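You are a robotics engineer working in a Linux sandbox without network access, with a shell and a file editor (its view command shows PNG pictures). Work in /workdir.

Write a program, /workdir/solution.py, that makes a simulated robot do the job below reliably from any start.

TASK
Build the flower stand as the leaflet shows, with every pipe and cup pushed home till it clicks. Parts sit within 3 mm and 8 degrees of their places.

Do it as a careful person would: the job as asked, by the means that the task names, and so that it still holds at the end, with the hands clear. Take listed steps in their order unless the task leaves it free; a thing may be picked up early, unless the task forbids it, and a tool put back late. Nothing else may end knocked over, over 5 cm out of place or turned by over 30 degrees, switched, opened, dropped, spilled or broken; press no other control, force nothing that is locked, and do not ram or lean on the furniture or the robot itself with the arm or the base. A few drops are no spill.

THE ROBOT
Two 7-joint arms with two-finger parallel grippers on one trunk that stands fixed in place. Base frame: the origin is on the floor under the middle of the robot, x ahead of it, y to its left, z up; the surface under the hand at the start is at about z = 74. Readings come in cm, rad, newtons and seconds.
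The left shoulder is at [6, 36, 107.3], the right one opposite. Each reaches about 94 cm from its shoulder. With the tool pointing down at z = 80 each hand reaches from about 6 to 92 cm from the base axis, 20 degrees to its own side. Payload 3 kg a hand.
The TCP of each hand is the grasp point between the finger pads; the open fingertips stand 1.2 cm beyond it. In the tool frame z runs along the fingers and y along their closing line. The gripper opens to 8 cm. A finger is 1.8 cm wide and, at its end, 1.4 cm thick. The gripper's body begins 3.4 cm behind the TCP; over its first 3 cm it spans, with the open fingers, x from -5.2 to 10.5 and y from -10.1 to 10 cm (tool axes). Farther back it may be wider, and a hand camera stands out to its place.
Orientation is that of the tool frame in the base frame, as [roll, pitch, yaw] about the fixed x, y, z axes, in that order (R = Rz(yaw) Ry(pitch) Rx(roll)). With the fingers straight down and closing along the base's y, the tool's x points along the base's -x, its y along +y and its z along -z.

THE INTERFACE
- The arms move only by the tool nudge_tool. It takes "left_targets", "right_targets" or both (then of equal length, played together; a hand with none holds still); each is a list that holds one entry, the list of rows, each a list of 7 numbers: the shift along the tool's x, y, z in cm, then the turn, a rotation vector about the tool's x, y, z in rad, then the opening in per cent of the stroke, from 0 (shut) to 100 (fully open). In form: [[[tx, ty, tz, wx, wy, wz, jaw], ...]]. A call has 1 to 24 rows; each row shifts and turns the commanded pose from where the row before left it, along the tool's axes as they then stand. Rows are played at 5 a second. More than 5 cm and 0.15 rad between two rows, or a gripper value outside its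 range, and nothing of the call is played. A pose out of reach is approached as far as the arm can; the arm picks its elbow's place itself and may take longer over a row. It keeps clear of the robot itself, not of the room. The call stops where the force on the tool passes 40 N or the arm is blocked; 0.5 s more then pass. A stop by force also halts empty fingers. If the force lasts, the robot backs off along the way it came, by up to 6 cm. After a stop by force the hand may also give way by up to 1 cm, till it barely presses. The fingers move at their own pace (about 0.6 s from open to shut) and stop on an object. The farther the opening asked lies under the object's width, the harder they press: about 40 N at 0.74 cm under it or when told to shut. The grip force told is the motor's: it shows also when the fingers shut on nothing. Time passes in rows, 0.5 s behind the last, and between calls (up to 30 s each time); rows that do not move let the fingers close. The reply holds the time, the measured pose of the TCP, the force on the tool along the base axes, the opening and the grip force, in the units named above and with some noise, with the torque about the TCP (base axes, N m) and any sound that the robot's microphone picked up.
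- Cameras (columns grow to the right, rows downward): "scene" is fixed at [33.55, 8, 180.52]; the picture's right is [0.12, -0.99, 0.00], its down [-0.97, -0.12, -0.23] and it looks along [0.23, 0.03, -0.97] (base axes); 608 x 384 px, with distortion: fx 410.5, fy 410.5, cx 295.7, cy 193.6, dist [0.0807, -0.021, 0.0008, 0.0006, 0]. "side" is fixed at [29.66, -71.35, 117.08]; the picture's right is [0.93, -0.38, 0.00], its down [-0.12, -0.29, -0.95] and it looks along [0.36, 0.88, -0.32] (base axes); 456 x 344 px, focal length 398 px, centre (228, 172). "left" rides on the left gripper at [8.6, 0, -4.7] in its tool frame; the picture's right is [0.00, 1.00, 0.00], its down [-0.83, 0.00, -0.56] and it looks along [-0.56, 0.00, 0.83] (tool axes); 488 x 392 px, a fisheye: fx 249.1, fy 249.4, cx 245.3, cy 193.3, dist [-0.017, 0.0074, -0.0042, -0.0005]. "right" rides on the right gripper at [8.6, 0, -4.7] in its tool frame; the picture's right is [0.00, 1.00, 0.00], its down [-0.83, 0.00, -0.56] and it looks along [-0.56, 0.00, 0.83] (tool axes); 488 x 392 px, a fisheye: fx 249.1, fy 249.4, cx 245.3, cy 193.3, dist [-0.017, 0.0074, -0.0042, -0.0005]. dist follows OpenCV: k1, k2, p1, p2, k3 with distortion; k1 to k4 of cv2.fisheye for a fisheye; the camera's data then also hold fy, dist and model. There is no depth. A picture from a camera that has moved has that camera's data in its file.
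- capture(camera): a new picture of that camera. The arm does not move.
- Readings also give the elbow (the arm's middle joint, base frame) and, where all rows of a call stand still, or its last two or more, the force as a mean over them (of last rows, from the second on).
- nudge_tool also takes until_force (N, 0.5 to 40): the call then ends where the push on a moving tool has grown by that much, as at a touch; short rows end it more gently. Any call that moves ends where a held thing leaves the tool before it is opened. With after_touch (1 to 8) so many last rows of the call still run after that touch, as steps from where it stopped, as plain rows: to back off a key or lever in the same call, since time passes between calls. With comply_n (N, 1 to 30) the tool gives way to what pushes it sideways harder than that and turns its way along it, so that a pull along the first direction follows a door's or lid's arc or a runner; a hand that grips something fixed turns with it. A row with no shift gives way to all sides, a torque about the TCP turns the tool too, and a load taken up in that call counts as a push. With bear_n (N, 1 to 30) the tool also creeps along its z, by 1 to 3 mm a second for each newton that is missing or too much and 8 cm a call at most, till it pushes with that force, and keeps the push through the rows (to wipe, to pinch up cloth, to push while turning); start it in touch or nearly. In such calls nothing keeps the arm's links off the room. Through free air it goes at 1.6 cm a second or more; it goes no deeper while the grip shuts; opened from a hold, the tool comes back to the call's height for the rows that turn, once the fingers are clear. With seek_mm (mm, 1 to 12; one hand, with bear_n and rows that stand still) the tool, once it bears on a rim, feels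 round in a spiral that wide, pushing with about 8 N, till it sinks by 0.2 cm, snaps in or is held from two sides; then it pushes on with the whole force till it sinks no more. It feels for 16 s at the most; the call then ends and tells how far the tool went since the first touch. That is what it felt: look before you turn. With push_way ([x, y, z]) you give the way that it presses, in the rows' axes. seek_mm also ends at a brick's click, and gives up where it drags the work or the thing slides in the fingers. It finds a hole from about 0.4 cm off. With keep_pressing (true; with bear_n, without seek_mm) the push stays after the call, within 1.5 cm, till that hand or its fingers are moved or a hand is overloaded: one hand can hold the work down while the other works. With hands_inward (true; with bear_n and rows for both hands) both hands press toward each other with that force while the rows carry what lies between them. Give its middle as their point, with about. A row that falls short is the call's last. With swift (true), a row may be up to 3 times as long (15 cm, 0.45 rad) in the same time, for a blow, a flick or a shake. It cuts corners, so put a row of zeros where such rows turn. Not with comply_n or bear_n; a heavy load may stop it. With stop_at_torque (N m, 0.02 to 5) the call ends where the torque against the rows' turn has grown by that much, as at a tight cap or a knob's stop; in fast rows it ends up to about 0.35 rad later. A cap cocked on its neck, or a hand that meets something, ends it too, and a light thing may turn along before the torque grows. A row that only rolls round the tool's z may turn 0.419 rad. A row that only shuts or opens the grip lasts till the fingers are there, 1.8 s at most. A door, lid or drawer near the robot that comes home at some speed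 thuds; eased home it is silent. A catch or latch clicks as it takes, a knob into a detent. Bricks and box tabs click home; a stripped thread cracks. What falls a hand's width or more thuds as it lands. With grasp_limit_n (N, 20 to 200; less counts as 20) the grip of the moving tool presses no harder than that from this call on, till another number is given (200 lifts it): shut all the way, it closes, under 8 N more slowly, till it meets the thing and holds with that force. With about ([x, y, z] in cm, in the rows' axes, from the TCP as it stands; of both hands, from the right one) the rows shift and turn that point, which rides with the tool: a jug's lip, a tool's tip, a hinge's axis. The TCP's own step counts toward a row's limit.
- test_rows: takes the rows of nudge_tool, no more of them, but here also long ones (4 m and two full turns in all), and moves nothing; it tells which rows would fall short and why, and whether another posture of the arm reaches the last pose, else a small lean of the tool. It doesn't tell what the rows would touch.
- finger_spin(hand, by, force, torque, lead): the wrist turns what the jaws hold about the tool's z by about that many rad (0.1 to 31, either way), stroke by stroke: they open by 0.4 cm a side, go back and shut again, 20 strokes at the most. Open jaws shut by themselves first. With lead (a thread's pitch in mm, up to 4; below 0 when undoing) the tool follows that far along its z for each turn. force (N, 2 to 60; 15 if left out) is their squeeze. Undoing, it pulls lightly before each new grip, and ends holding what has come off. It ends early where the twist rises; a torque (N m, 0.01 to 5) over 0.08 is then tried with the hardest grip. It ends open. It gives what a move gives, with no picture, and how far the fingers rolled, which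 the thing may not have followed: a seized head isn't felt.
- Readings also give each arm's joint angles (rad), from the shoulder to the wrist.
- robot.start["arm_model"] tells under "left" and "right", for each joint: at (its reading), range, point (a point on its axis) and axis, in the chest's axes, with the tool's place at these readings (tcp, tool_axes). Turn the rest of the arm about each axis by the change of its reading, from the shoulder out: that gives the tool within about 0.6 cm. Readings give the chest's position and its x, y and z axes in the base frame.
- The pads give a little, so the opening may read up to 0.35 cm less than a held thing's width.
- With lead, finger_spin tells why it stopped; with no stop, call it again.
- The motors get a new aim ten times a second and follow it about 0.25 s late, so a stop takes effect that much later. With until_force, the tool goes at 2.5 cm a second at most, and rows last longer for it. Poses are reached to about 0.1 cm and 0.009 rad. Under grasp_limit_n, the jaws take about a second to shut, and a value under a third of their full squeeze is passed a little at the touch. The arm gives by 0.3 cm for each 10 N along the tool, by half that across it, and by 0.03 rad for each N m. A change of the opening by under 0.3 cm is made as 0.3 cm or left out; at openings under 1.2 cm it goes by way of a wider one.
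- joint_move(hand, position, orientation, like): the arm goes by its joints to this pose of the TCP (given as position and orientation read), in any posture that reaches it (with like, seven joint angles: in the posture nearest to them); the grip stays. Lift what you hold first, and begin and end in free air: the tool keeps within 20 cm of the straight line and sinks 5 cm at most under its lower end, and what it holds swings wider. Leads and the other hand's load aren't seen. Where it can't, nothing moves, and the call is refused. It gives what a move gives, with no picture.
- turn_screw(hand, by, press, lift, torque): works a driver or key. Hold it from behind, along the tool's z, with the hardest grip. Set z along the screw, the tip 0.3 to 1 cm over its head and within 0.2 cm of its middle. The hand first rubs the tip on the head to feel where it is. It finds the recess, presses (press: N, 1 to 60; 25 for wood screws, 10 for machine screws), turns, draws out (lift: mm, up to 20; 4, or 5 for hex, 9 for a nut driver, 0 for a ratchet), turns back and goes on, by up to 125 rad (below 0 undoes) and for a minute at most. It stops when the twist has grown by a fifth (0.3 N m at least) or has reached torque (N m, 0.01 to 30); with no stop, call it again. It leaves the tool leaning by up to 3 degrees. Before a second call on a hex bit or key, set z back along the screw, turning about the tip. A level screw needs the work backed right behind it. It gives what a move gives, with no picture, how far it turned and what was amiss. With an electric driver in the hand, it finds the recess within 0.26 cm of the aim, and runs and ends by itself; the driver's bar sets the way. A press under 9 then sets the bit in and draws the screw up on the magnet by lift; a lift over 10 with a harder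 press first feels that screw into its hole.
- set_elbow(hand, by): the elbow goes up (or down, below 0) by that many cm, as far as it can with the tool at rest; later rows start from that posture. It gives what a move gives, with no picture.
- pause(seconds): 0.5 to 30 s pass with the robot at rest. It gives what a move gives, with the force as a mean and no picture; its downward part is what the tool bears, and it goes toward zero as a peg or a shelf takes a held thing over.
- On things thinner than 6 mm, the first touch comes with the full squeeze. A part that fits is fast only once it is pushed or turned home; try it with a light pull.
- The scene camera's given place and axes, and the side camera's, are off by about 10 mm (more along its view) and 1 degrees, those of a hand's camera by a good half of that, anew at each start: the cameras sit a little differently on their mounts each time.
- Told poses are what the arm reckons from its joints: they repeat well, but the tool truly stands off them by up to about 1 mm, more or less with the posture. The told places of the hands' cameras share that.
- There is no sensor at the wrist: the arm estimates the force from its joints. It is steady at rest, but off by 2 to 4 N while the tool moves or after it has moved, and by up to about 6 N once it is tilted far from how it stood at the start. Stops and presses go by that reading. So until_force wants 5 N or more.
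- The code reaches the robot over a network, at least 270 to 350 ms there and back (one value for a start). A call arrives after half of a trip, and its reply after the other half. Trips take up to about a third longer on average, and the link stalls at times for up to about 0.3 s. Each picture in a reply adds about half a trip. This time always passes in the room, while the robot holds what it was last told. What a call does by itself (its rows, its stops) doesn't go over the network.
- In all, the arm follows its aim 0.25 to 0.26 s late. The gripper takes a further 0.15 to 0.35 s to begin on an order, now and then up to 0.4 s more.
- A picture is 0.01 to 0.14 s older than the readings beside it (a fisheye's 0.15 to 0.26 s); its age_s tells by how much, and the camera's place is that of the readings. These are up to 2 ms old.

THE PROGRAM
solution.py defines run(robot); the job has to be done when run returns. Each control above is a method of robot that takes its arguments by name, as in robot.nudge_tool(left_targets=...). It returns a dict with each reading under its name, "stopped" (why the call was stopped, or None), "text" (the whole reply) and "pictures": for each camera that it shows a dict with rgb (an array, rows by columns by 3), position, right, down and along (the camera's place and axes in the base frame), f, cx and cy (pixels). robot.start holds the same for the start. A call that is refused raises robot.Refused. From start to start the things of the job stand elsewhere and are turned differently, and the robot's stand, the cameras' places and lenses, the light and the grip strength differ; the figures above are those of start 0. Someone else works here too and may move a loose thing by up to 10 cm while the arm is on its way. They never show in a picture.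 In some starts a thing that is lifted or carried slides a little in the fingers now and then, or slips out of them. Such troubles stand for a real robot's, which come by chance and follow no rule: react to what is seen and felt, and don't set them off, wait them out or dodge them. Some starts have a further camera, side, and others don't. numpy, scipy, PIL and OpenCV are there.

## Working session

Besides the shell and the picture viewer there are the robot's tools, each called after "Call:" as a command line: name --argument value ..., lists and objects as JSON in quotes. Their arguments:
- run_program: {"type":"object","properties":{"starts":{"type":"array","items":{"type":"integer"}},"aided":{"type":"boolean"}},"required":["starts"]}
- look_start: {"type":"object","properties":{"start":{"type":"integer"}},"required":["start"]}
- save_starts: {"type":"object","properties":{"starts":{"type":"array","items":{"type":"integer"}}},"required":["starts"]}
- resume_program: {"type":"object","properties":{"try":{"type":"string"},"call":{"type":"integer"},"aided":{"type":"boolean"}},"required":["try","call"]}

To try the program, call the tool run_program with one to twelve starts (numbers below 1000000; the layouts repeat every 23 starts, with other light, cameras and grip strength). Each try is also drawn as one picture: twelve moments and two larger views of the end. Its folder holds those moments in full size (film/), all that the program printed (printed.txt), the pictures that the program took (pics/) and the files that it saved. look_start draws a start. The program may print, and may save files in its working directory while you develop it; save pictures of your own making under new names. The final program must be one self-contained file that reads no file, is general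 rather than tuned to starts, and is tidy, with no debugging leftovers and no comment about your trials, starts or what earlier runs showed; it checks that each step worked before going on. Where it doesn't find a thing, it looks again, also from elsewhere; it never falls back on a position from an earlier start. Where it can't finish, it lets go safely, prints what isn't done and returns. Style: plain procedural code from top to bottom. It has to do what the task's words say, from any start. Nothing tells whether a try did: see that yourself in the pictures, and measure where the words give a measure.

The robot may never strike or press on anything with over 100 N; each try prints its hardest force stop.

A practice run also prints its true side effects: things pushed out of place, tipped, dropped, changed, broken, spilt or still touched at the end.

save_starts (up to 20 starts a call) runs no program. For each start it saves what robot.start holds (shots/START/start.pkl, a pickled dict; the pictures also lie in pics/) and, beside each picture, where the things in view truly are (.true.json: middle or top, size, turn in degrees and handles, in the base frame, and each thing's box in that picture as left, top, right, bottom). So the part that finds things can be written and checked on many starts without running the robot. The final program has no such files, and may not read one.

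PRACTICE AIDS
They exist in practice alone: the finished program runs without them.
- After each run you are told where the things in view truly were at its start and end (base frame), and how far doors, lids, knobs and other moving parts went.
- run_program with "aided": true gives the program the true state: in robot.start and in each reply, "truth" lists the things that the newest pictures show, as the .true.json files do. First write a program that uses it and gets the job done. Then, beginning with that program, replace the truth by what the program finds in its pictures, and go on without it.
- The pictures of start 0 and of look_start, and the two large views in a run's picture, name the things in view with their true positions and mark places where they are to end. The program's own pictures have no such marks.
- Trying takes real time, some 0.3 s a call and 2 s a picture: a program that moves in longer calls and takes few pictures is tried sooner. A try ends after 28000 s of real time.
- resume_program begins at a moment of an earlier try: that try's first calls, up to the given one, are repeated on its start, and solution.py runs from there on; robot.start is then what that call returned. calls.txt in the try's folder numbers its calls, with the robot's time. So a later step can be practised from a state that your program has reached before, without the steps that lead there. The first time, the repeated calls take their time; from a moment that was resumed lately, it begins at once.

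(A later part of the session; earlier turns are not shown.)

Call:
run_program --starts '[253,254,257,259,260,261,263,265,266,267,268,272]' --aided false

```text
start 253: the program ran to its end; ended at 964 s after 447 calls; force stops 0; side effects: none; picture: runs/019_start253/film.png
truly, at the start (base frame, cm): five-way pipe hub middle [65.7, 13.4, 77.7], turned -105.0 degrees; iron ring weight middle [79.3, 11.6, 75.9], turned -102.0 degrees; stand leg middle [54.0, 36.6, 76.6], turned 0.0 degrees; stand leg middle [60.2, 36.6, 76.6], turned 0.0 degrees; stand leg middle [66.4, 36.6, 76.6], turned 0.0 degrees; stand leg middle [72.6, 36.6, 76.6], turned 0.0 degrees; grey upright pipe middle [67.7, 4.2, 76.1], turned 49.0 degrees; pipe fork middle [81.8, -17.9, 78.9], turned -168.0 degrees; long thick riser middle [57.4, 5.4, 76.1], turned -22.0 degrees; short thin riser middle [50.1, -4.0, 75.9], turned -127.0 degrees; wide flower cup middle [55.0, 18.6, 77.5], turned 46.0 degrees; narrow flower cup middle [67.6, -4.0, 76.4], turned 174.0 degrees; drilled wooden block middle [66.0, -17.0, 75.7], turned -90.0 degrees; notched wooden rest middle [63.3, 33.2, 75.6], turned -90.0 degrees; pipe work board middle [66.0, 10.0, 74.4], turned -90.0 degrees
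truly, at the end (base frame, cm): five-way pipe hub middle [65.9, 9.8, 77.7], turned -178.0 degrees; iron ring weight middle [65.9, 9.8, 79.1], turned -94.0 degrees; stand leg middle [73.6, 10.0, 76.6], turned -88.0 degrees; stand leg middle [66.1, 2.1, 76.6], turned -178.0 degrees; stand leg middle [58.2, 9.6, 76.6], turned 92.0 degrees; stand leg middle [65.7, 17.5, 76.6], turned 2.0 degrees; grey upright pipe middle [65.9, 9.8, 83.4], turned -92.0 degrees; pipe fork middle [66.0, 9.8, 90.3], turned -178.0 degrees; long thick riser middle [71.4, 10.0, 97.4], turned -157.0 degrees; short thin riser middle [60.4, 9.6, 95.8], turned -155.0 degrees; wide flower cup middle [71.4, 10.0, 103.1], turned 55.0 degrees; narrow flower cup middle [60.4, 9.7, 99.9], turned 99.0 degrees; notched wooden rest middle [63.3, 33.2, 75.6], turned -90.0 degrees
964 The flower stand is built.
real 1949 cpu 102

start 254: the program ran to its end; ended at 840 s after 401 calls; force stops 0; side effects: none; picture: runs/019_start254/film.png
truly, at the start (base frame, cm): five-way pipe hub middle [52.7, -6.6, 77.7], turned -175.0 degrees; iron ring weight middle [72.2, 13.7, 75.9], turned -110.0 degrees; stand leg middle [54.0, 31.6, 76.6], turned 0.0 degrees; stand leg middle [60.2, 31.6, 76.6], turned 0.0 degrees; stand leg middle [66.4, 31.6, 76.6], turned 0.0 degrees; stand leg middle [72.6, 31.6, 76.6], turned 0.0 degrees; grey upright pipe middle [59.6, -9.0, 76.1], turned -179.0 degrees; pipe fork middle [80.2, -22.8, 78.9], turned -5.0 degrees; long thick riser middle [48.6, 5.4, 75.9], turned -118.0 degrees; short thin riser middle [66.0, -38.0, 75.0], turned -144.0 degrees; wide flower cup middle [51.5, 14.1, 77.5], turned 71.0 degrees; narrow flower cup middle [52.3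, -40.1, 75.5], turned 158.0 degrees; notched wooden rest middle [63.3, 28.2, 75.6], turned -90.0 degrees; drilled wooden block middle [66.0, -22.0, 75.7], turned -90.0 degrees; pipe work board middle [66.0, 5.0, 74.4], turned -90.0 degrees; red lead middle [76.7, -49.5, 74.3]
truly, at the end (base frame, cm): five-way pipe hub middle [70.2, 3.3, 77.7], turned 91.0 degrees; iron ring weight middle [70.2, 3.2, 79.1], turned 81.0 degrees; stand leg middle [70.3, -4.4, 76.6], turned -179.0 degrees; stand leg middle [77.9, 3.4, 76.6], turned -89.0 degrees; stand leg middle [62.5, 3.2, 76.6], turned 91.0 degrees; stand leg middle [70.1, 11.0, 76.6], turned 1.0 degrees; grey upright pipe middle [70.2, 3.3, 83.4], turned -94.0 degrees; pipe fork middle [70.1, 3.3, 90.3], turned 1.0 degrees; long thick riser middle [64.7, 3.2, 97.4], turned -117.0 degrees; short thin riser middle [75.7, 3.4, 95.8], turned -102.0 degrees; wide flower cup middle [64.7, 3.2, 103.1], turned 35.0 degrees; narrow flower cup middle [75.7, 3.4, 99.9], turned 120.0 degrees
840 The flower stand is built.
real 1626 cpu 96

start 257: the program ran to its end; ended at 844 s after 407 calls; force stops 0; side effects: none; picture: runs/019_start257/film.png
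truly, at the start (base frame, cm): five-way pipe hub middle [44.8, 3.5, 77.7], turned 3.0 degrees; iron ring weight middle [72.1, 12.0, 75.9], turned -108.0 degrees; stand leg middle [49.0, 31.6, 76.6], turned 0.0 degrees; stand leg middle [55.2, 31.6, 76.6], turned 0.0 degrees; stand leg middle [61.4, 31.6, 76.6], turned 0.0 degrees; stand leg middle [67.6, 31.6, 76.6], turned 0.0 degrees; grey upright pipe middle [58.1, -40.0, 75.2], turned 85.0 degrees; pipe fork middle [68.1, -6.0, 76.3], turned -21.0 degrees; long thick riser middle [47.8, -34.4, 75.8], turned -12.0 degrees; short thin riser middle [64.2, -37.2, 75.0], turned -110.0 degrees; wide flower cup middle [54.5, 4.9, 77.5], turned -123.0 degrees; narrow flower cup middle [64.8, 2.2, 76.4], turned -85.0 degrees; notched wooden rest middle [58.3, 28.2, 75.6], turned -90.0 degrees; pipe work board middle [61.0, 5.0, 74.4], turned -90.0 degrees; drilled wooden block middle [61.0, -22.0, 75.7], turned -90.0 degrees; flower stand leaflet middle [93.5, 0.7, 87.3], turned -95.0 degrees
truly, at the end (base frame, cm): five-way pipe hub middle [61.4, 5.0, 77.7], turned -91.0 degrees; iron ring weight middle [61.4, 5.0, 79.1], turned 73.0 degrees; stand leg middle [69.1, 4.9, 76.6], turned -91.0 degrees; stand leg middle [61.3, -2.7, 76.6], turned 179.0 degrees; stand leg middle [53.7, 5.1, 76.6], turned 89.0 degrees; stand leg middle [61.5, 12.7, 76.6], turned -1.0 degrees; grey upright pipe middle [61.4, 5.0, 83.4], turned 83.0 degrees; pipe fork middle [61.3, 5.0, 90.3], turned -1.0 degrees; long thick riser middle [55.9, 5.1, 97.4], turned -40.0 degrees; short thin riser middle [66.9, 4.9, 95.8], turned 121.0 degrees; wide flower cup middle [55.9, 5.1, 103.1], turned -81.0 degrees; narrow flower cup middle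 [66.9, 4.9, 99.9], turned -154.0 degrees; red lead middle [71.7, -49.5, 74.3]; notched wooden rest middle [58.3, 28.2, 75.6], turned -90.0 degrees; white lead middle [71.7, -64.5, 74.3]
844 The flower stand is built.
real 1702 cpu 111

start 259: the program ran to its end; ended at 865 s after 442 calls; force stops 0; side effects: none; picture: runs/019_start259/film.png
truly, at the start (base frame, cm): five-way pipe hub middle [54.6, 15.2, 77.7], turned -79.0 degrees; iron ring weight middle [79.5, 25.0, 75.9], turned 90.0 degrees; stand leg middle [54.0, 26.6, 76.6], turned 0.0 degrees; stand leg middle [60.2, 26.6, 76.6], turned 0.0 degrees; stand leg middle [66.4, 26.6, 76.6], turned 0.0 degrees; stand leg middle [72.6, 26.6, 76.6], turned 0.0 degrees; grey upright pipe middle [48.1, -3.7, 75.8], turned -124.0 degrees; pipe fork middle [83.1, -30.9, 76.3], turned -93.0 degrees; long thick riser middle [51.5, -23.6, 76.1], turned -17.0 degrees; short thin riser middle [63.0, -39.7, 75.0], turned -103.0 degrees; wide flower cup middle [67.3, 2.7, 77.5], turned 117.0 degrees; narrow flower cup middle [67.7, -15.2, 76.4], turned -126.0 degrees; notched wooden rest middle [63.3, 23.2, 75.6], turned -90.0 degrees; drilled wooden block middle [66.0, -27.0, 75.7], turned -90.0 degrees; pipe work board middle [66.0, 0.0, 74.4], turned -90.0 degrees
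truly, at the end (base frame, cm): five-way pipe hub middle [70.1, 4.8, 77.7], turned 151.0 degrees; iron ring weight middle [70.1, 4.8, 79.1], turned 62.0 degrees; stand leg middle [76.8, 1.0, 76.6], turned -119.0 degrees; stand leg middle [66.3, -1.9, 76.6], turned 151.0 degrees; stand leg middle [63.4, 8.6, 76.6], turned 61.0 degrees; stand leg middle [73.9, 11.6, 76.6], turned -29.0 degrees; grey upright pipe middle [70.1, 4.8, 83.4], turned -162.0 degrees; pipe fork middle [70.2, 4.8, 90.3], turned 151.0 degrees; long thick riser middle [74.9, 2.1, 97.4], turned -156.0 degrees; short thin riser middle [65.3, 7.5, 95.8], turned -145.0 degrees; wide flower cup middle [74.9, 2.1, 103.1], turned -45.0 degrees; narrow flower cup middle [65.3, 7.5, 99.9], turned 120.0 degrees
82 Setback: the wide cup is not where it was.
865 The flower stand is built.
real 1742 cpu 117

start 260: the program ran to its end; ended at 807 s after 377 calls; force stops 0; side effects: none; picture: runs/019_start260/film.png
truly, at the start (base frame, cm): five-way pipe hub middle [55.3, -8.0, 77.7], turned -90.0 degrees; iron ring weight middle [71.9, 8.6, 75.9], turned 83.0 degrees; stand leg middle [49.0, 26.6, 76.6], turned 0.0 degrees; stand leg middle [55.2, 26.6, 76.6], turned 0.0 degrees; stand leg middle [61.4, 26.6, 76.6], turned 0.0 degrees; stand leg middle [67.6, 26.6, 76.6], turned 0.0 degrees; grey upright pipe middle [62.5, -7.2, 76.1], turned -13.0 degrees; pipe fork middle [79.4, -29.7, 75.8], turned -84.0 degrees; long thick riser middle [47.4, -38.4, 75.8], turned -15.0 degrees; short thin riser middle [47.5, -3.0, 75.9], turned -124.0 degrees; wide flower cup middle [61.9, -43.4, 76.6], turned 102.0 degrees; narrow flower cup middle [45.6, -15.5, 76.4], turned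 -17.0 degrees; drilled wooden block middle [61.0, -27.0, 75.7], turned -90.0 degrees; notched wooden rest middle [58.3, 23.2, 75.6], turned -90.0 degrees; pipe work board middle [61.0, 0.0, 74.4], turned -90.0 degrees; flower stand leaflet middle [92.4, 6.5, 87.3], turned -82.0 degrees
truly, at the end (base frame, cm): five-way pipe hub middle [63.3, 1.9, 77.7], turned -179.0 degrees; iron ring weight middle [63.3, 1.9, 79.1], turned 107.0 degrees; stand leg middle [71.0, 2.1, 76.6], turned -89.0 degrees; stand leg middle [63.4, -5.8, 76.6], turned -179.0 degrees; stand leg middle [55.6, 1.7, 76.6], turned 91.0 degrees; stand leg middle [63.1, 9.6, 76.6], turned 1.0 degrees; grey upright pipe middle [63.3, 1.9, 83.4], turned -23.0 degrees; pipe fork middle [63.4, 1.9, 90.3], turned -179.0 degrees; long thick riser middle [68.8, 2.0, 97.4], turned -152.0 degrees; short thin riser middle [57.8, 1.8, 95.8], turned -157.0 degrees; wide flower cup middle [68.8, 2.0, 103.1], turned 56.0 degrees; narrow flower cup middle [57.8, 1.8, 99.9], turned 21.0 degrees; red lead middle [71.7, -54.5, 74.3]; white lead middle [71.7, -69.5, 74.3]; drilled wooden block middle [61.0, -27.0, 75.7], turned -90.0 degrees
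807 The flower stand is built.
real 1634 cpu 87

start 261: the program ran to its end; ended at 862 s after 422 calls; force stops 0; side effects: none; picture: runs/019_start261/film.png
truly, at the start (base frame, cm): five-way pipe hub middle [62.2, 7.8, 77.7], turned 16.0 degrees; iron ring weight middle [76.3, 16.9, 75.9], turned -149.0 degrees; stand leg middle [54.0, 31.6, 76.6], turned 0.0 degrees; stand leg middle [60.2, 31.6, 76.6], turned 0.0 degrees; stand leg middle [66.4, 31.6, 76.6], turned 0.0 degrees; stand leg middle [72.6, 31.6, 76.6], turned 0.0 degrees; grey upright pipe middle [70.9, -37.8, 75.2], turned -94.0 degrees; pipe fork middle [76.8, 0.1, 76.3], turned -43.0 degrees; long thick riser middle [53.8, -35.5, 75.7], turned 9.0 degrees; short thin riser middle [55.8, -8.0, 75.9], turned 135.0 degrees; wide flower cup middle [52.0, 6.9, 77.5], turned 84.0 degrees; narrow flower cup middle [59.8, -37.7, 75.5], turned 93.0 degrees; notched wooden rest middle [63.3, 28.2, 75.6], turned -90.0 degrees; drilled wooden block middle [66.0, -22.0, 75.7], turned -90.0 degrees; pipe work board middle [66.0, 5.0, 74.4], turned -90.0 degrees; flower stand leaflet middle [98.5, 11.2, 87.3], turned -95.0 degrees
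truly, at the end (base frame, cm): five-way pipe hub middle [67.8, 5.9, 77.7], turned -90.0 degrees; iron ring weight middle [67.9, 5.8, 79.1], turned -153.0 degrees; stand leg middle [75.5, 5.9, 76.6], turned -90.0 degrees; stand leg middle [67.8, -1.9, 76.6], turned -180.0 degrees; stand leg middle [60.1, 5.8, 76.6], turned 90.0 degrees; stand leg middle [67.8, 13.6, 76.6], turned 0.0 degrees; grey upright pipe middle [67.8, 5.9, 83.4], turned 158.0 degrees; pipe fork middle [67.9, 5.9, 90.3], turned -180.0 degrees; long thick riser middle [73.3, 5.9, 97.4], turned -124.0 degrees; short thin riser middle [62.3, 5.8, 95.8], turned 111.0 degrees; wide flower cup middle [73.3, 5.9, 103.1], turned 120.0 degrees; narrow flower cup middle [62.3, 5.8, 99.9], turned 150.0 degrees
862 The flower stand is built.
real 1692 cpu 102

start 263: the program ran to its end; ended at 933 s after 460 calls; force stops 0; side effects: none; picture: runs/019_start263/film.png
truly, at the start (base frame, cm): five-way pipe hub middle [46.6, 23.7, 77.7], turned 92.0 degrees; iron ring weight middle [74.1, 9.7, 75.9], turned 157.0 degrees; stand leg middle [49.0, 36.6, 76.6], turned 0.0 degrees; stand leg middle [55.2, 36.6, 76.6], turned 0.0 degrees; stand leg middle [61.4, 36.6, 76.6], turned 0.0 degrees; stand leg middle [67.6, 36.6, 76.6], turned 0.0 degrees; grey upright pipe middle [61.3, 16.8, 76.1], turned -33.0 degrees; pipe fork middle [79.1, -17.6, 75.9], turned -99.0 degrees; long thick riser middle [52.6, -2.5, 76.1], turned -78.0 degrees; short thin riser middle [41.3, -22.6, 75.5], turned 129.0 degrees; wide flower cup middle [61.5, -2.6, 77.5], turned 8.0 degrees; narrow flower cup middle [66.9, -32.1, 75.5], turned 146.0 degrees; drilled wooden block middle [61.0,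 -17.0, 75.7], turned -90.0 degrees; pipe work board middle [61.0, 10.0, 74.4], turned -90.0 degrees; notched wooden rest middle [58.3, 33.2, 75.6], turned -90.0 degrees
truly, at the end (base frame, cm): five-way pipe hub middle [63.0, 12.8, 77.7], turned -1.0 degrees; iron ring weight middle [63.0, 12.8, 79.1], turned 136.0 degrees; stand leg middle [70.7, 12.7, 76.6], turned -91.0 degrees; stand leg middle [62.9, 5.1, 76.6], turned 179.0 degrees; stand leg middle [55.3, 12.9, 76.6], turned 89.0 degrees; stand leg middle [63.1, 20.5, 76.6], turned -1.0 degrees; grey upright pipe middle [63.0, 12.8, 83.4], turned -87.0 degrees; pipe fork middle [63.1, 12.8, 90.3], turned 179.0 degrees; long thick riser middle [68.5, 12.7, 97.4], turned 39.0 degrees; short thin riser middle [57.5, 12.9, 95.8], turned -169.0 degrees; wide flower cup middle [68.5, 12.7, 103.1], turned -137.0 degrees; narrow flower cup middle [57.5, 12.8, 99.9], turned -168.0 degrees; notched wooden rest middle [58.3, 33.2, 75.6], turned -90.0 degrees; white lead middle [71.7, -59.5, 74.3]; red lead middle [71.7, -44.5, 74.3]
172 Setback: the ring is not where it was.
933 The flower stand is built.
real 1845 cpu 116

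start 265: the program ran to its end; ended at 1072 s after 521 calls; force stops 0; side effects: none; picture: runs/019_start265/film.png
truly, at the start (base frame, cm): five-way pipe hub middle [36.3, 9.7, 77.2], turned -81.0 degrees; iron ring weight middle [66.8, -3.9, 75.9], turned 15.0 degrees; stand leg middle [44.0, 31.6, 76.6], turned 0.0 degrees; stand leg middle [50.2, 31.6, 76.6], turned 0.0 degrees; stand leg middle [56.4, 31.6, 76.6], turned 0.0 degrees; stand leg middle [62.6, 31.6, 76.6], turned 0.0 degrees; grey upright pipe middle [53.8, 11.3, 76.1], turned -63.0 degrees; pipe fork middle [66.0, -20.9, 78.9], turned -90.0 degrees; long thick riser middle [39.1, 2.3, 75.9], turned -122.0 degrees; short thin riser middle [51.5, -36.9, 75.0], turned -105.0 degrees; wide flower cup middle [46.8, -10.3, 77.5], turned -75.0 degrees; narrow flower cup middle [53.7, 1.3, 76.4], turned 61.0 degrees; drilled wooden block middle [56.0, -22.0, 75.7], turned -90.0 degrees; notched wooden rest middle [53.3, 28.2, 75.6], turned -90.0 degrees; pipe work board middle [56.0, 5.0, 74.4], turned -90.0 degrees; flower stand leaflet middle [85.6, 2.5, 87.3], turned -87.0 degrees
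truly, at the end (base frame, cm): five-way pipe hub middle [58.4, 6.8, 77.7], turned -180.0 degrees; iron ring weight middle [58.4, 6.8, 79.1], turned 72.0 degrees; stand leg middle [66.1, 6.8, 76.6], turned -90.0 degrees; stand leg middle [58.4, -0.9, 76.6], turned -180.0 degrees; stand leg middle [50.7, 6.8, 76.6], turned 90.0 degrees; stand leg middle [58.4, 14.5, 76.6], turned 0.0 degrees; grey upright pipe middle [58.4, 6.8, 83.4], turned 34.0 degrees; pipe fork middle [58.4, 6.9, 90.3], turned -90.0 degrees; long thick riser middle [58.4, 12.3, 97.4], turned -137.0 degrees; short thin riser middle [58.4, 1.3, 95.8], turned -38.0 degrees; wide flower cup middle [58.4, 12.3, 103.1], turned 123.0 degrees; narrow flower cup middle [58.4, 1.3, 99.9], turned 149.0 degrees; red lead middle [66.7, -49.5, 74.3]; white lead middle [66.7, -64.5, 74.3]; notched wooden rest middle [53.3, 28.2, 75.6], turned -90.0 degrees
172 Setback: the left arm stopped in row 6 (left hand): the held thing left the tool; the commanded pose is now the measured one.
871 Setback: the right arm stopped in row 5 (right hand): the held thing left the tool; the commanded pose is now the measured one.
1072 The flower stand is built.
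real 2104 cpu 142

start 266: the program ran to its end; ended at 1005 s after 484 calls; force stops 0; side effects: none; picture: runs/019_start266/film.png
truly, at the start (base frame, cm): five-way pipe hub middle [65.0, 2.2, 77.7], turned 120.0 degrees; iron ring weight middle [78.6, -0.5, 75.9], turned 0.0 degrees; stand leg middle [54.0, 16.6, 76.6], turned 0.0 degrees; stand leg middle [60.2, 16.6, 76.6], turned 0.0 degrees; stand leg middle [66.4, 16.6, 76.6], turned 0.0 degrees; stand leg middle [72.6, 16.6, 76.6], turned 0.0 degrees; grey upright pipe middle [57.1, -7.6, 76.1], turned -3.0 degrees; pipe fork middle [84.2, -34.4, 76.2], turned 36.0 degrees; long thick riser middle [63.2, -17.1, 76.1], turned -34.0 degrees; short thin riser middle [46.7, -28.0, 75.0], turned -170.0 degrees; wide flower cup middle [55.1, -20.3, 77.5], turned -66.0 degrees; narrow flower cup middle [48.1, -35.4, 76.0], turned -88.0 degrees; drilled wooden block middle [66.0, -37.0, 75.7], turned -90.0 degrees; pipe work board middle [66.0, -10.0, 74.4], turned -90.0 degrees; notched wooden rest middle [63.3, 13.2, 75.6], turned -90.0 degrees
truly, at the end (base frame, cm): five-way pipe hub middle [62.5, -9.2, 77.7], turned 1.0 degrees; iron ring weight middle [62.6, -9.2, 79.1], turned -13.0 degrees; stand leg middle [70.3, -9.1, 76.6], turned -89.0 degrees; stand leg middle [62.6, -16.9, 76.6], turned -179.0 degrees; stand leg middle [54.8, -9.3, 76.6], turned 91.0 degrees; stand leg middle [62.5, -1.5, 76.6], turned 1.0 degrees; grey upright pipe middle [62.5, -9.2, 83.4], turned -18.0 degrees; pipe fork middle [62.4, -9.2, 90.3], turned 1.0 degrees; long thick riser middle [57.0, -9.3, 97.4], turned 29.0 degrees; short thin riser middle [68.0, -9.1, 95.8], turned 25.0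 degrees; wide flower cup middle [57.0, -9.3, 103.1], turned 100.0 degrees; narrow flower cup middle [68.0, -9.1, 99.9], turned -16.0 degrees; drilled wooden block middle [67.8, -37.5, 75.7], turned -92.0 degrees
623 Pushing the fork into the open.
1005 The flower stand is built.
real 1951 cpu 117

start 267: the program ran to its end; ended at 748 s after 363 calls; force stops 0; side effects: none; picture: runs/019_start267/film.png
truly, at the start (base frame, cm): five-way pipe hub middle [57.8, -0.6, 77.7], turned -124.0 degrees; iron ring weight middle [73.3, 7.5, 75.9], turned -165.0 degrees; stand leg middle [49.0, 21.6, 76.6], turned 0.0 degrees; stand leg middle [55.2, 21.6, 76.6], turned 0.0 degrees; stand leg middle [61.4, 21.6, 76.6], turned 0.0 degrees; stand leg middle [67.6, 21.6, 76.6], turned 0.0 degrees; grey upright pipe middle [45.9, 7.8, 76.1], turned -4.0 degrees; pipe fork middle [71.0, -30.9, 78.9], turned -90.0 degrees; long thick riser middle [44.2, -23.2, 75.9], turned 142.0 degrees; short thin riser middle [49.6, -10.3, 75.9], turned -82.0 degrees; wide flower cup middle [68.6, -46.4, 75.9], turned -147.0 degrees; narrow flower cup middle [48.9, -18.1, 76.4], turned 35.0 degrees; pipe work board middle [61.0, -5.0, 74.4], turned -90.0 degrees; drilled wooden block middle [61.0, -32.0, 75.7], turned -90.0 degrees; notched wooden rest middle [58.3, 18.2, 75.6], turned -90.0 degrees; flower stand leaflet middle [91.4, 5.4, 87.3], turned -88.0 degrees
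truly, at the end (base frame, cm): five-way pipe hub middle [65.4, -1.1, 77.7], turned 149.0 degrees; iron ring weight middle [65.4, -1.1, 79.1], turned -168.0 degrees; stand leg middle [72.0, -5.0, 76.6], turned -121.0 degrees; stand leg middle [61.4, -7.7, 76.6], turned 149.0 degrees; stand leg middle [58.7, 2.9, 76.6], turned 60.0 degrees; stand leg middle [69.3, 5.6, 76.6], turned -30.0 degrees; grey upright pipe middle [65.4, -1.1, 83.4], turned -31.0 degrees; pipe fork middle [65.3, -1.0, 90.3], turned -31.0 degrees; long thick riser middle [60.6, 1.8, 97.4], turned 41.0 degrees; short thin riser middle [70.1, -3.9, 95.8], turned 48.0 degrees; wide flower cup middle [60.6, 1.8, 103.1], turned -48.0 degrees; narrow flower cup middle [70.1, -3.9, 99.9], turned 179.0 degrees; drilled wooden block middle [61.0, -32.0, 75.7], turned -90.0 degrees; red lead middle [71.7, -59.5, 74.3]
748 The flower stand is built.
real 1499 cpu 88

start 268: the program ran to its end; ended at 1029 s after 511 calls; force stops 0; side effects: none; picture: runs/019_start268/film.png
truly, at the start (base frame, cm): five-way pipe hub middle [65.8, -8.0, 77.7], turned -131.0 degrees; iron ring weight middle [82.1, -3.8, 75.9], turned -146.0 degrees; stand leg middle [59.0, 16.6, 76.6], turned 0.0 degrees; stand leg middle [65.2, 16.6, 76.6], turned 0.0 degrees; stand leg middle [71.4, 16.6, 76.6], turned 0.0 degrees; stand leg middle [77.6, 16.6, 76.6], turned 0.0 degrees; grey upright pipe middle [59.7, -16.6, 76.1], turned 64.0 degrees; pipe fork middle [80.4, -26.2, 78.9], turned 103.0 degrees; long thick riser middle [58.3, -50.7, 75.7], turned -25.0 degrees; short thin riser middle [54.1, -18.5, 75.7], turned -71.0 degrees; wide flower cup middle [79.9, -51.6, 75.9], turned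 -180.0 degrees; narrow flower cup middle [68.1, -24.3, 76.4], turned 152.0 degrees; notched wooden rest middle [68.3, 13.2, 75.6], turned -90.0 degrees; drilled wooden block middle [71.0, -37.0, 75.7], turned -90.0 degrees; pipe work board middle [71.0, -10.0, 74.4], turned -90.0 degrees
truly, at the end (base frame, cm): five-way pipe hub middle [66.8, -6.0, 77.7], turned 149.0 degrees; iron ring weight middle [66.8, -5.9, 79.1], turned -107.0 degrees; stand leg middle [73.4, -10.0, 76.6], turned -121.0 degrees; stand leg middle [62.8, -12.6, 76.6], turned 149.0 degrees; stand leg middle [60.2, -1.9, 76.6], turned 59.0 degrees; stand leg middle [70.8, 0.6, 76.6], turned -31.0 degrees; grey upright pipe middle [66.8, -6.0, 83.4], turned 171.0 degrees; pipe fork middle [66.9, -6.0, 90.3], turned 149.0 degrees; long thick riser middle [71.5, -8.8, 97.4], turned -145.0 degrees; short thin riser middle [62.1, -3.1, 95.8], turned 59.0 degrees; wide flower cup middle [71.5, -8.8, 103.1], turned -160.0 degrees; narrow flower cup middle [62.1, -3.1, 99.9], turned 100.0 degrees; drilled wooden block middle [71.0, -37.0, 75.7], turned -90.0 degrees
244 Setback: the hub is not where it was.
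878 Setback: the right arm stopped in row 15 (right hand): the held thing left the tool; the commanded pose is now the measured one.
1029 The flower stand is built.
real 2029 cpu 133

start 272: the program ran to its end; ended at 823 s after 380 calls; force stops 0; side effects: none; picture: runs/019_start272/film.png
truly, at the start (base frame, cm): five-way pipe hub middle [68.0, 2.8, 77.7], turned -4.0 degrees; iron ring weight middle [78.9, -0.2, 75.9], turned -22.0 degrees; stand leg middle [59.0, 31.6, 76.6], turned 0.0 degrees; stand leg middle [65.2, 31.6, 76.6], turned 0.0 degrees; stand leg middle [71.4, 31.6, 76.6], turned 0.0 degrees; stand leg middle [77.6, 31.6, 76.6], turned 0.0 degrees; grey upright pipe middle [54.9, -5.4, 76.1], turned -65.0 degrees; pipe fork middle [87.1, -27.0, 78.9], turned 44.0 degrees; long thick riser middle [65.0, -9.2, 76.1], turned -24.0 degrees; short thin riser middle [69.4, -35.7, 75.0], turned -79.0 degrees; wide flower cup middle [57.2, -24.0, 77.5], turned -59.0 degrees; narrow flower cup middle [55.3, -13.3, 76.4], turned 165.0 degrees; drilled wooden block middle [71.0, -22.0, 75.7], turned -90.0 degrees; notched wooden rest middle [68.3, 28.2, 75.6], turned -90.0 degrees; red lead middle [81.7, -49.5, 74.3]; pipe work board middle [71.0, 5.0, 74.4], turned -90.0 degrees
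truly, at the end (base frame, cm): five-way pipe hub middle [71.0, 5.6, 77.7], turned -87.0 degrees; iron ring weight middle [70.9, 5.6, 79.1], turned -153.0 degrees; stand leg middle [71.5, -2.1, 76.6], turned -176.0 degrees; stand leg middle [78.7, 6.1, 76.6], turned -87.0 degrees; stand leg middle [63.3, 5.2, 76.6], turned 94.0 degrees; stand leg middle [70.6, 13.3, 76.6], turned 3.0 degrees; grey upright pipe middle [71.0, 5.6, 83.4], turned -48.0 degrees; pipe fork middle [71.0, 5.5, 90.3], turned 95.0 degrees; long thick riser middle [71.4, 0.1, 97.4], turned -53.0 degrees; short thin riser middle [70.6, 11.1, 95.8], turned 77.0 degrees; wide flower cup middle [71.4, 0.1, 103.1], turned -47.0 degrees; narrow flower cup middle [70.6, 11.1, 99.9], turned 79.0 degrees
823 The flower stand is built.
real 1698 cpu 105
```

```bash
cd /workdir; ls; ls dev; cat dev/build.sh; wc -l dev/p*.py solution.py; for d in runs/019_start*; do echo $d $(grep -c 'heard: snap' $d/notes.txt); done; python3 tmp/st.py 019
```

```text
dev
pics
runs
shots
solution.py
start0
tmp
base0.py
bench.py
build.sh
exp2_common.py
exp_common.py
lib.py
mock.py
mock2.py
mock3.py
mock4.py
mont.py
p1_geom.py
p2_shapes.py
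p3_arm.py
p4_see.py
p5_find.py
p6_plan.py
p7_move.py
p8_job.py
reclose.py
t_ba.py
t_c.py
t_cal.py
t_col.py
t_det.py
t_f2.py
t_false.py
t_fing.py
t_fit.py
t_geo.py
t_gt.py
t_ik.py
t_mos.py
t_rank.py
t_shape.py
t_sift.py
t_z.py
tail.py
#!/bin/bash
# build.sh        -> development build with logging;  build.sh final -> clean build
cd /workdir/dev
if [ "$1" = final ]; then cat p[0-9]_*.py | grep -v '# DEV$' > ../solution.py; else cat p[0-9]_*.py tail.py > ../solution.py; fi
python3 -c "import ast;ast.parse(open('/workdir/solution.py').read())"; wc -l ../solution.py
    78 dev/p1_geom.py
   183 dev/p2_shapes.py
    88 dev/p3_arm.py
   201 dev/p4_see.py
   349 dev/p5_find.py
   457 dev/p6_plan.py
   101 dev/p7_move.py
   522 dev/p8_job.py
  2040 solution.py
  4019 total
runs/019_start253 10
runs/019_start254 10
runs/019_start257 10
runs/019_start259 10
runs/019_start260 10
runs/019_start261 10
runs/019_start263 10
runs/019_start265 10
runs/019_start266 10
runs/019_start267 10
runs/019_start268 10
runs/019_start272 10
leg 48 74:**2(253 v48)
upright 12 58:1 58:1 58:1 59:1 60:1 62:1 70:1 70:1 71:1 72:1 91:**2(257 v55) 94:1
ring 12 8:1 10:1 10:1 10:1 11:1 12:1 12:1 12:1 14:1 15:1 15:1 15:1
fork 12 30:1 32:1 33:1 36:1 41:1 47:1 67:1 67:1 70:1 70:1 73:1 78:1
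long riser 12 54:1 55:1 57:1 57:1 58:1 58:1 59:1 62:1 80:1 84:**3(263 v80) 87:1 90:1
short riser 12 60:1 61:1 72:1 73:**2(263 v86) 73:**2(265 v102) 74:1 84:1 86:1 86:1 87:1 88:1 92:1
wide cup 12 40:1 40:1 41:1 42:1 43:1 52:1 53:1 53:1 54:1 54:1 63:1 66:1
narrow cup 12 54:1 64:1 65:1 65:1 66:1 67:1 68:1 78:1 78:1 81:1 83:1 91:1
```

```bash
cd /workdir; grep -v neighbour runs/019_start266/notes.txt | cut -c1-220 | head -150; cat runs/019_start266/printed.txt | head -60
```

```text
  50 v13 again block 0.00 hub 0.00 leg 1 0.00 leg 2 0.00 leg 3 0.00 leg 4 0.00 wide cup 0.00 narrow cup 0.00 ring 0.00 upright 0.00 fork 0.00 long riser 0.00 short riser 0.00
  50 v13 found block 0.83 [ 66.06 -37.    75.62] 0.2
  50 v13 found hub 0.59 [65.03  2.18 77.72] 0.5
  50 v13 found leg 1 0.7 [54.05 16.61 76.46] 90.14
  50 v13 found leg 2 0.69 [60.24 16.6  76.48] 89.74
  50 v13 found leg 3 0.65 [66.44 16.59 76.53] 89.87
  50 v13 found leg 4 0.62 [72.63 16.59 76.55] 90.19
  50 v13 found wide cup 0.65 [ 55.15 -20.25  77.32] 1.37
  50 v13 found narrow cup 0.6 [ 48.15 -35.45  75.97] 93.12
  50 v13 found ring 0.82 [78.63 -0.53 75.88] 1.52
  50 v13 found upright 0.7 [57.1  -7.61 76.  ] 86.31
  50 v13 found fork 0.5 [ 84.3  -34.29  76.22] 96.87
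  50 v13 found long riser 0.68 [ 63.29 -17.09  76.04] 87.08
  50 v13 found short riser 0.59 [ 46.73 -28.05  75.01] 83.08
  50 v13 Putting the wide cup aside.
  50 v13 pick wide cup right 1.3 [ 55.09 -20.32  79.6 ] 0.52 [ 60.11 -31.09  81.24] 0.0
  91 v14 confirm wide cup 0.78 [0.01 0.09 0.05]
  96 v15 confirm wide cup 0.65 [-0.01 -0.04  0.06]
  96 v15 pick correction wide cup [ 0.02  0.05 -0.07]
 110 v16 hold wide cup 0.55 [-0.02 -0.05  0.02] [ 0.38 -0.4   0.  ]
 120 v16 Putting the long riser aside.
 120 v16 pick long riser left 3.24 [ 60.53 -19.52  76.94] 3.54 [63.82 34.91 76.1 ] 3.0
 135 v17 confirm long riser 0.87 [-0.19 -0.15 -0.06]
 139 v18 confirm long riser 0.77 [0.07 0.04 0.05]
 139 v18 pick correction long riser [ 0.1  -0.   -0.01]
 151 v19 hold long riser 0.8 [ 0.01 -0.01  0.  ] [ 0.   -0.08 -0.11]
 162 v19 Putting the upright aside.
 162 v19 pick upright right 2.52 [56.28 -4.12 76.91] 3.1 [ 72.16 -32.32  78.48] 3.0
 173 v20 confirm upright 0.74 [ 0.03  0.05 -0.05]
 178 v21 confirm upright 0.75 [-0.01 -0.03  0.05]
 178 v21 pick correction upright [0.05 0.05 0.01]
 187 v22 hold upright 0.89 [ 0.    0.03 -0.02] [-0.   -0.14  0.44]
 198 v22 pick hub left 0.33 [64.97  2.19 79.95] 0.21 [62.11 -9.09 79.83] 0.0
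 209 v23 confirm hub 0.67 [-0.01 -0.04 -0.01]
 214 v24 confirm hub 0.64 [ 0.04  0.03 -0.01]
 214 v24 pick correction hub [-0.07  0.05  0.02]
 222 v25 hold hub 0.61 [ 0.05  0.05 -0.04] [-0.66  0.81 -0.23]
 233 v25 pick hub right 0.94 [ 62.25 -11.83  76.92] 12.14 [ 62.11 -11.86  77.43] 12.0
 244 v26 confirm hub 0.68 [-0.02  0.12  0.01]
 249 v27 confirm hub 0.7 [ 0.   -0.01  0.01]
 249 v27 pick correction hub [ 0.01  0.1  -0.03]
 255 v27 pick leg 1 left 1.02 [53.98 17.98 77.09] 30.11 [62.01 -0.04 77.9 ] 30.65
 259 v28 confirm leg 1 0.82 [-0.04  0.03 -0.06]
 264 v29 confirm leg 1 0.84 [-0.   -0.01  0.04]
 264 v29 pick correction leg 1 [ 0.01 -0.    0.  ]
 271 v30 hold leg 1 0.96 [-0.03 -0.02 -0.02] [ 0.04  0.22 -0.07]
 271 v30 seat leg 1 0.54 [  0.49 189.  ] [62.14 -7.39 77.2 ] [ 0.05 -0.07 -0.06]
 275 v31 hold leg 1 0.97 [-0.04 -0.    0.  ] [-0.01  0.2   0.03]
 275 v31 seat leg 1 0.56 [  0.55 329.  ] [62.13 -7.39 77.19] [-0.01 -0.01 -0.01]
 277 v31 aim leg 1 [-0.05  0.01  2.29] 0.18
 282 v31 probe leg 1 [-0.   -0.03  0.2 ] [-3.   3.2 -2. ] [-0.4  1.3 -0.4]
 282 v31   TEXT nudge_tool heard: snap
 288 v31 push leg 1 0.5 1
 297 v31 pick hub right 1.2 [ 59.56 -10.15  76.95] 11.89 [ 62.11 -11.86  77.43] 12.01
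 307 v32 confirm hub 0.71 [-0.01 -0.04 -0.02]
 312 v33 confirm hub 0.67 [-0.02  0.01  0.02]
 312 v33 pick correction hub [-0.02 -0.07 -0.04]
 320 v33 pick leg 2 left 0.76 [60.15 17.98 77.09] 29.87 [62.16  0.01 77.72] 30.2
 325 v34 confirm leg 2 0.8 [0.01 0.01 0.01]
 330 v35 confirm leg 2 0.84 [ 0.01 -0.   -0.02]
 330 v35 pick correction leg 2 [0.05 0.01 0.  ]
 337 v36 hold leg 2 0.95 [-0.04 -0.03 -0.01] [ 0.08  0.24 -0.14]
 337 v36 seat leg 2 0.62 [  0.53 200.  ] [62.18 -7.29 77.18] [0.   0.   0.01]
 340 v37 hold leg 2 0.97 [-0.04  0.    0.  ] [-0.02  0.25  0.04]
 340 v37 seat leg 2 0.64 [  0.56 343.  ] [62.19 -7.26 77.16] [ 0.01 -0.   -0.02]
 342 v37 aim leg 2 [-0.03  0.03  2.31] 0.27
 347 v37 probe leg 2 [ 0.04 -0.02  0.24] [ 0.4  2.2 -2.6] [-1.6  1.8 -0.6]
 347 v37   TEXT nudge_tool heard: snap
 352 v37 push leg 2 20.8 1
 365 v37 pick hub right 1.19 [59.34 -9.07 77.01] 12.0 [ 62.11 -11.86  77.43] 12.0
 376 v38 confirm hub 0.76 [-0.04 -0.01 -0.08]
 380 v39 confirm hub 0.75 [-0.01  0.01  0.  ]
 380 v39 pick correction hub [ 0.01 -0.03  0.  ]
 388 v39 pick leg 3 left 0.74 [66.35 17.99 77.1 ] 29.87 [62.17 -0.01 77.74] 30.46
 393 v40 confirm leg 3 0.81 [ 0.03 -0.01 -0.01]
 398 v41 confirm leg 3 0.84 [-0.01 -0.01 -0.01]
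 398 v41 pick correction leg 3 [0.08 0.04 0.  ]
 406 v42 hold leg 3 0.97 [-0.05 -0.01 -0.01] [ 0.05  0.36 -0.09]
 406 v42 seat leg 3 0.6 [  0.51 200.  ] [62.12 -7.33 77.2 ] [-0.04  0.01 -0.01]
 409 v43 hold leg 3 0.97 [-0.04  0.    0.  ] [ 0.    0.27 -0.  ]
 409 v43 seat leg 3 0.64 [  0.59 346.  ] [62.14 -7.31 77.18] [ 0.01 -0.01 -0.01]
 411 v43 aim leg 3 [-0.02  0.02  2.35] 0.16
 416 v43 probe leg 3 [0.05 0.03 0.19] [-0.7  2.8 -1.2] [-0.5  2.7  0. ]
 416 v43   TEXT nudge_tool heard: snap
 421 v43 push leg 3 20.89 1
 434 v43 pick hub right 1.19 [59.33 -9.09 76.97] 11.99 [ 62.11 -11.86  77.43] 12.0
 445 v44 confirm hub 0.76 [ 0.    0.01 -0.01]
 450 v45 confirm hub 0.74 [-0.   -0.01 -0.  ]
 450 v45 pick correction hub [-0.07 -0.02 -0.04]
 458 v45 pick leg 4 left 0.65 [72.57 18.01 76.8 ] 30.16 [62.13  0.01 77.52] 30.1
 462 v46 confirm leg 4 0.84 [ 0.   -0.04 -0.1 ]
 467 v47 confirm leg 4 0.84 [ 0.01 -0.    0.03]
 467 v47 pick correction leg 4 [0.03 0.07 0.03]
 475 v48 hold leg 4 0.96 [-0.07  0.01 -0.  ] [-0.02  0.49  0.04]
 475 v48 seat leg 4 0.59 [  0.46 199.  ] [62.11 -7.29 77.19] [ 0.01 -0.04 -0.06]
 479 v49 hold leg 4 0.97 [-0.06  0.    0.01] [-0.01  0.35  0.02]
 479 v49 seat leg 4 0.63 [  0.55 325.  ] [62.12 -7.28 77.18] [-0.01  0.01 -0.01]
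 481 v49 aim leg 4 [0.05 0.12 2.28] 0.11
 486 v49 probe leg 4 [0.06 0.01 0.22] [-0.2  4.  -1.8] [-0.3  2.8  0.4]
 486 v49   TEXT nudge_tool heard: snap
 491 v49 push leg 4 20.3 1
 504 v49 pick upright right 1.18 [ 72.32 -32.27  78.44] 27.0 [62.61 -9.42 87.08] 60.04
 515 v50 confirm upright 0.79 [ 0.01 -0.07 -0.04]
 519 v51 confirm upright 0.74 [-0.04  0.03  0.  ]
 519 v51 pick correction upright [ 0.11  0.01 -0.04]
 531 v52 hold upright 0.84 [ 0.01 -0.02  0.01] [ 0.02 -0.14 -0.04]
 531 v52 seat upright 0.76 [ 0.61 25.  ] [62.07 -9.14 78.7 ] [-0.02 -0.02 -0.  ]
 534 v53 hold upright 0.85 [-0.01 -0.01  0.01] [-0.01  0.11  0.02]
 534 v53 seat upright 0.69 [  0.55 153.  ] [62.09 -9.12 78.7 ] [0.02 0.02 0.  ]
 537 v53 aim upright [-0.01 -0.02  2.31] 0.05
 542 v53 probe upright [0.07 0.03 0.14] [0.6 2.2 0.5] [ 0.2  0.5 -3.1]
 542 v53   TEXT nudge_tool heard: snap
 545 v53 push upright 4.3 1
 549 v53 pick ring left 1.69 [78.08 -0.67 76.73] 41.55 [61.55 -9.11 79.91] 42.97
 566 v54 confirm ring 0.89 [-0.01  0.1   0.03]
 570 v55 confirm ring 0.85 [ 0.01 -0.   -0.03]
 570 v55 pick correction ring [-0.14 -0.04  0.01]
 580 v56 hold ring 0.82 [ 0.01  0.   -0.01] [-0.   -0.04 -0.  ]
 580 v56 seat ring 0.72 [ 0.53 29.  ] [62.3  -9.2  77.95] [ 0.21 -0.08  0.  ]
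 584 v57 hold ring 0.84 [ 0.    0.   -0.01] [-0.01 -0.1  -0.01]
 584 v57 seat ring 0.72 [ 0.55 91.  ] [62.32 -9.21 77.95] [ 0.02 -0.01  0.  ]
 586 v57 aim ring [-0.04 -0.05 10.53] 0.12
 601 v57 probe ring [0.15 0.02 0.15] [-1.2  3.8 -1.7] [-1.8  3.  -2.3]
 606 v57 Putting the fork aside.
 606 v57 pick fork right 7.15 [ 81.29 -39.77  77.36] 38.52 [66.35 19.37 77.05] 44.41
 623 v58 confirm fork 0.68 [-0.06  0.06  0.13]
 623 v58 Pushing the fork into the open.
 631 v59 confirm fork 0.54 [-0.04 -0.09 -0.18]
 688 v71 again block 0.18 hub 0.63 wide cup 0.08 narrow cup 0.57 fork 0.13 long riser 0.62 short riser 0.56
 688 v71 found block 0.71 [ 67.77 -37.57  75.7 ] 0.02
 688 v71 found wide cup 0.69 [ 62.21 -31.45  78.97] 1.63
 688 v71 found fork 0.48 [ 85.62 -34.16  75.95] 91.51
 688 v71 Putting the fork aside.
 688 v71 pick fork right 5.46 [ 83.15 -39.85  77.49] 28.49 [66.39 19.43 77.1 ] 29.8
 714 v72 confirm fork 0.6 [-0.   -0.07 -0.13]
 714 v72 Putting the fork aside.
 714 v72 pick fork right 5.57 [ 83.39 -39.89  76.88] 12.9 [66.22 19.62 76.84] 15.01
 719 v73 confirm fork 0.59 [ 0.   -0.08 -0.  ]
 724 v74 confirm fork 0.58 [ 0.01  0.02 -0.01]
 724 v74 pick correction fork [-0.02 -0.   -0.11]
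 736 v75 hold fork 0.54 [ 0.01 -0.02 -0.02] [-0.08 -0.08  0.02]
 747 v75 pick fork left 1.13 [66.47 19.88 76.86] 46.05 [56.91 -8.66 93.3 ] 45.05
 759 v76 confirm fork 0.69 [-0.07  0.01 -0.16]
 764 v77 confirm fork 0.69 [-0.02  0.02 -0.  ]
 764 v77 pick correction fork [ 0.09 -0.03 -0.03]
 777 v78 hold fork 0.58 [ 0.05  0.36 -0.02] [2.6  0.68 2.7 ]
 777 v78 seat fork 0.65 [  0.63 114.  ] [62.39 -9.21 86.19] [-0.04  0.01  0.02]
 781 v79 hold fork 0.59 [-0.01  0.01  0.  ] [-0.03 -0.    0.06]
 781 v79 seat fork 0.68 [  0.64 230.  ] [62.4  -9.24 86.18] [ 0.01 -0.03 -0.01]
 783 v79 aim fork [-0.01  0.1   2.25] 0.09
623 Pushing the fork into the open.
1005 The flower stand is built.
real 1951 cpu 117
```

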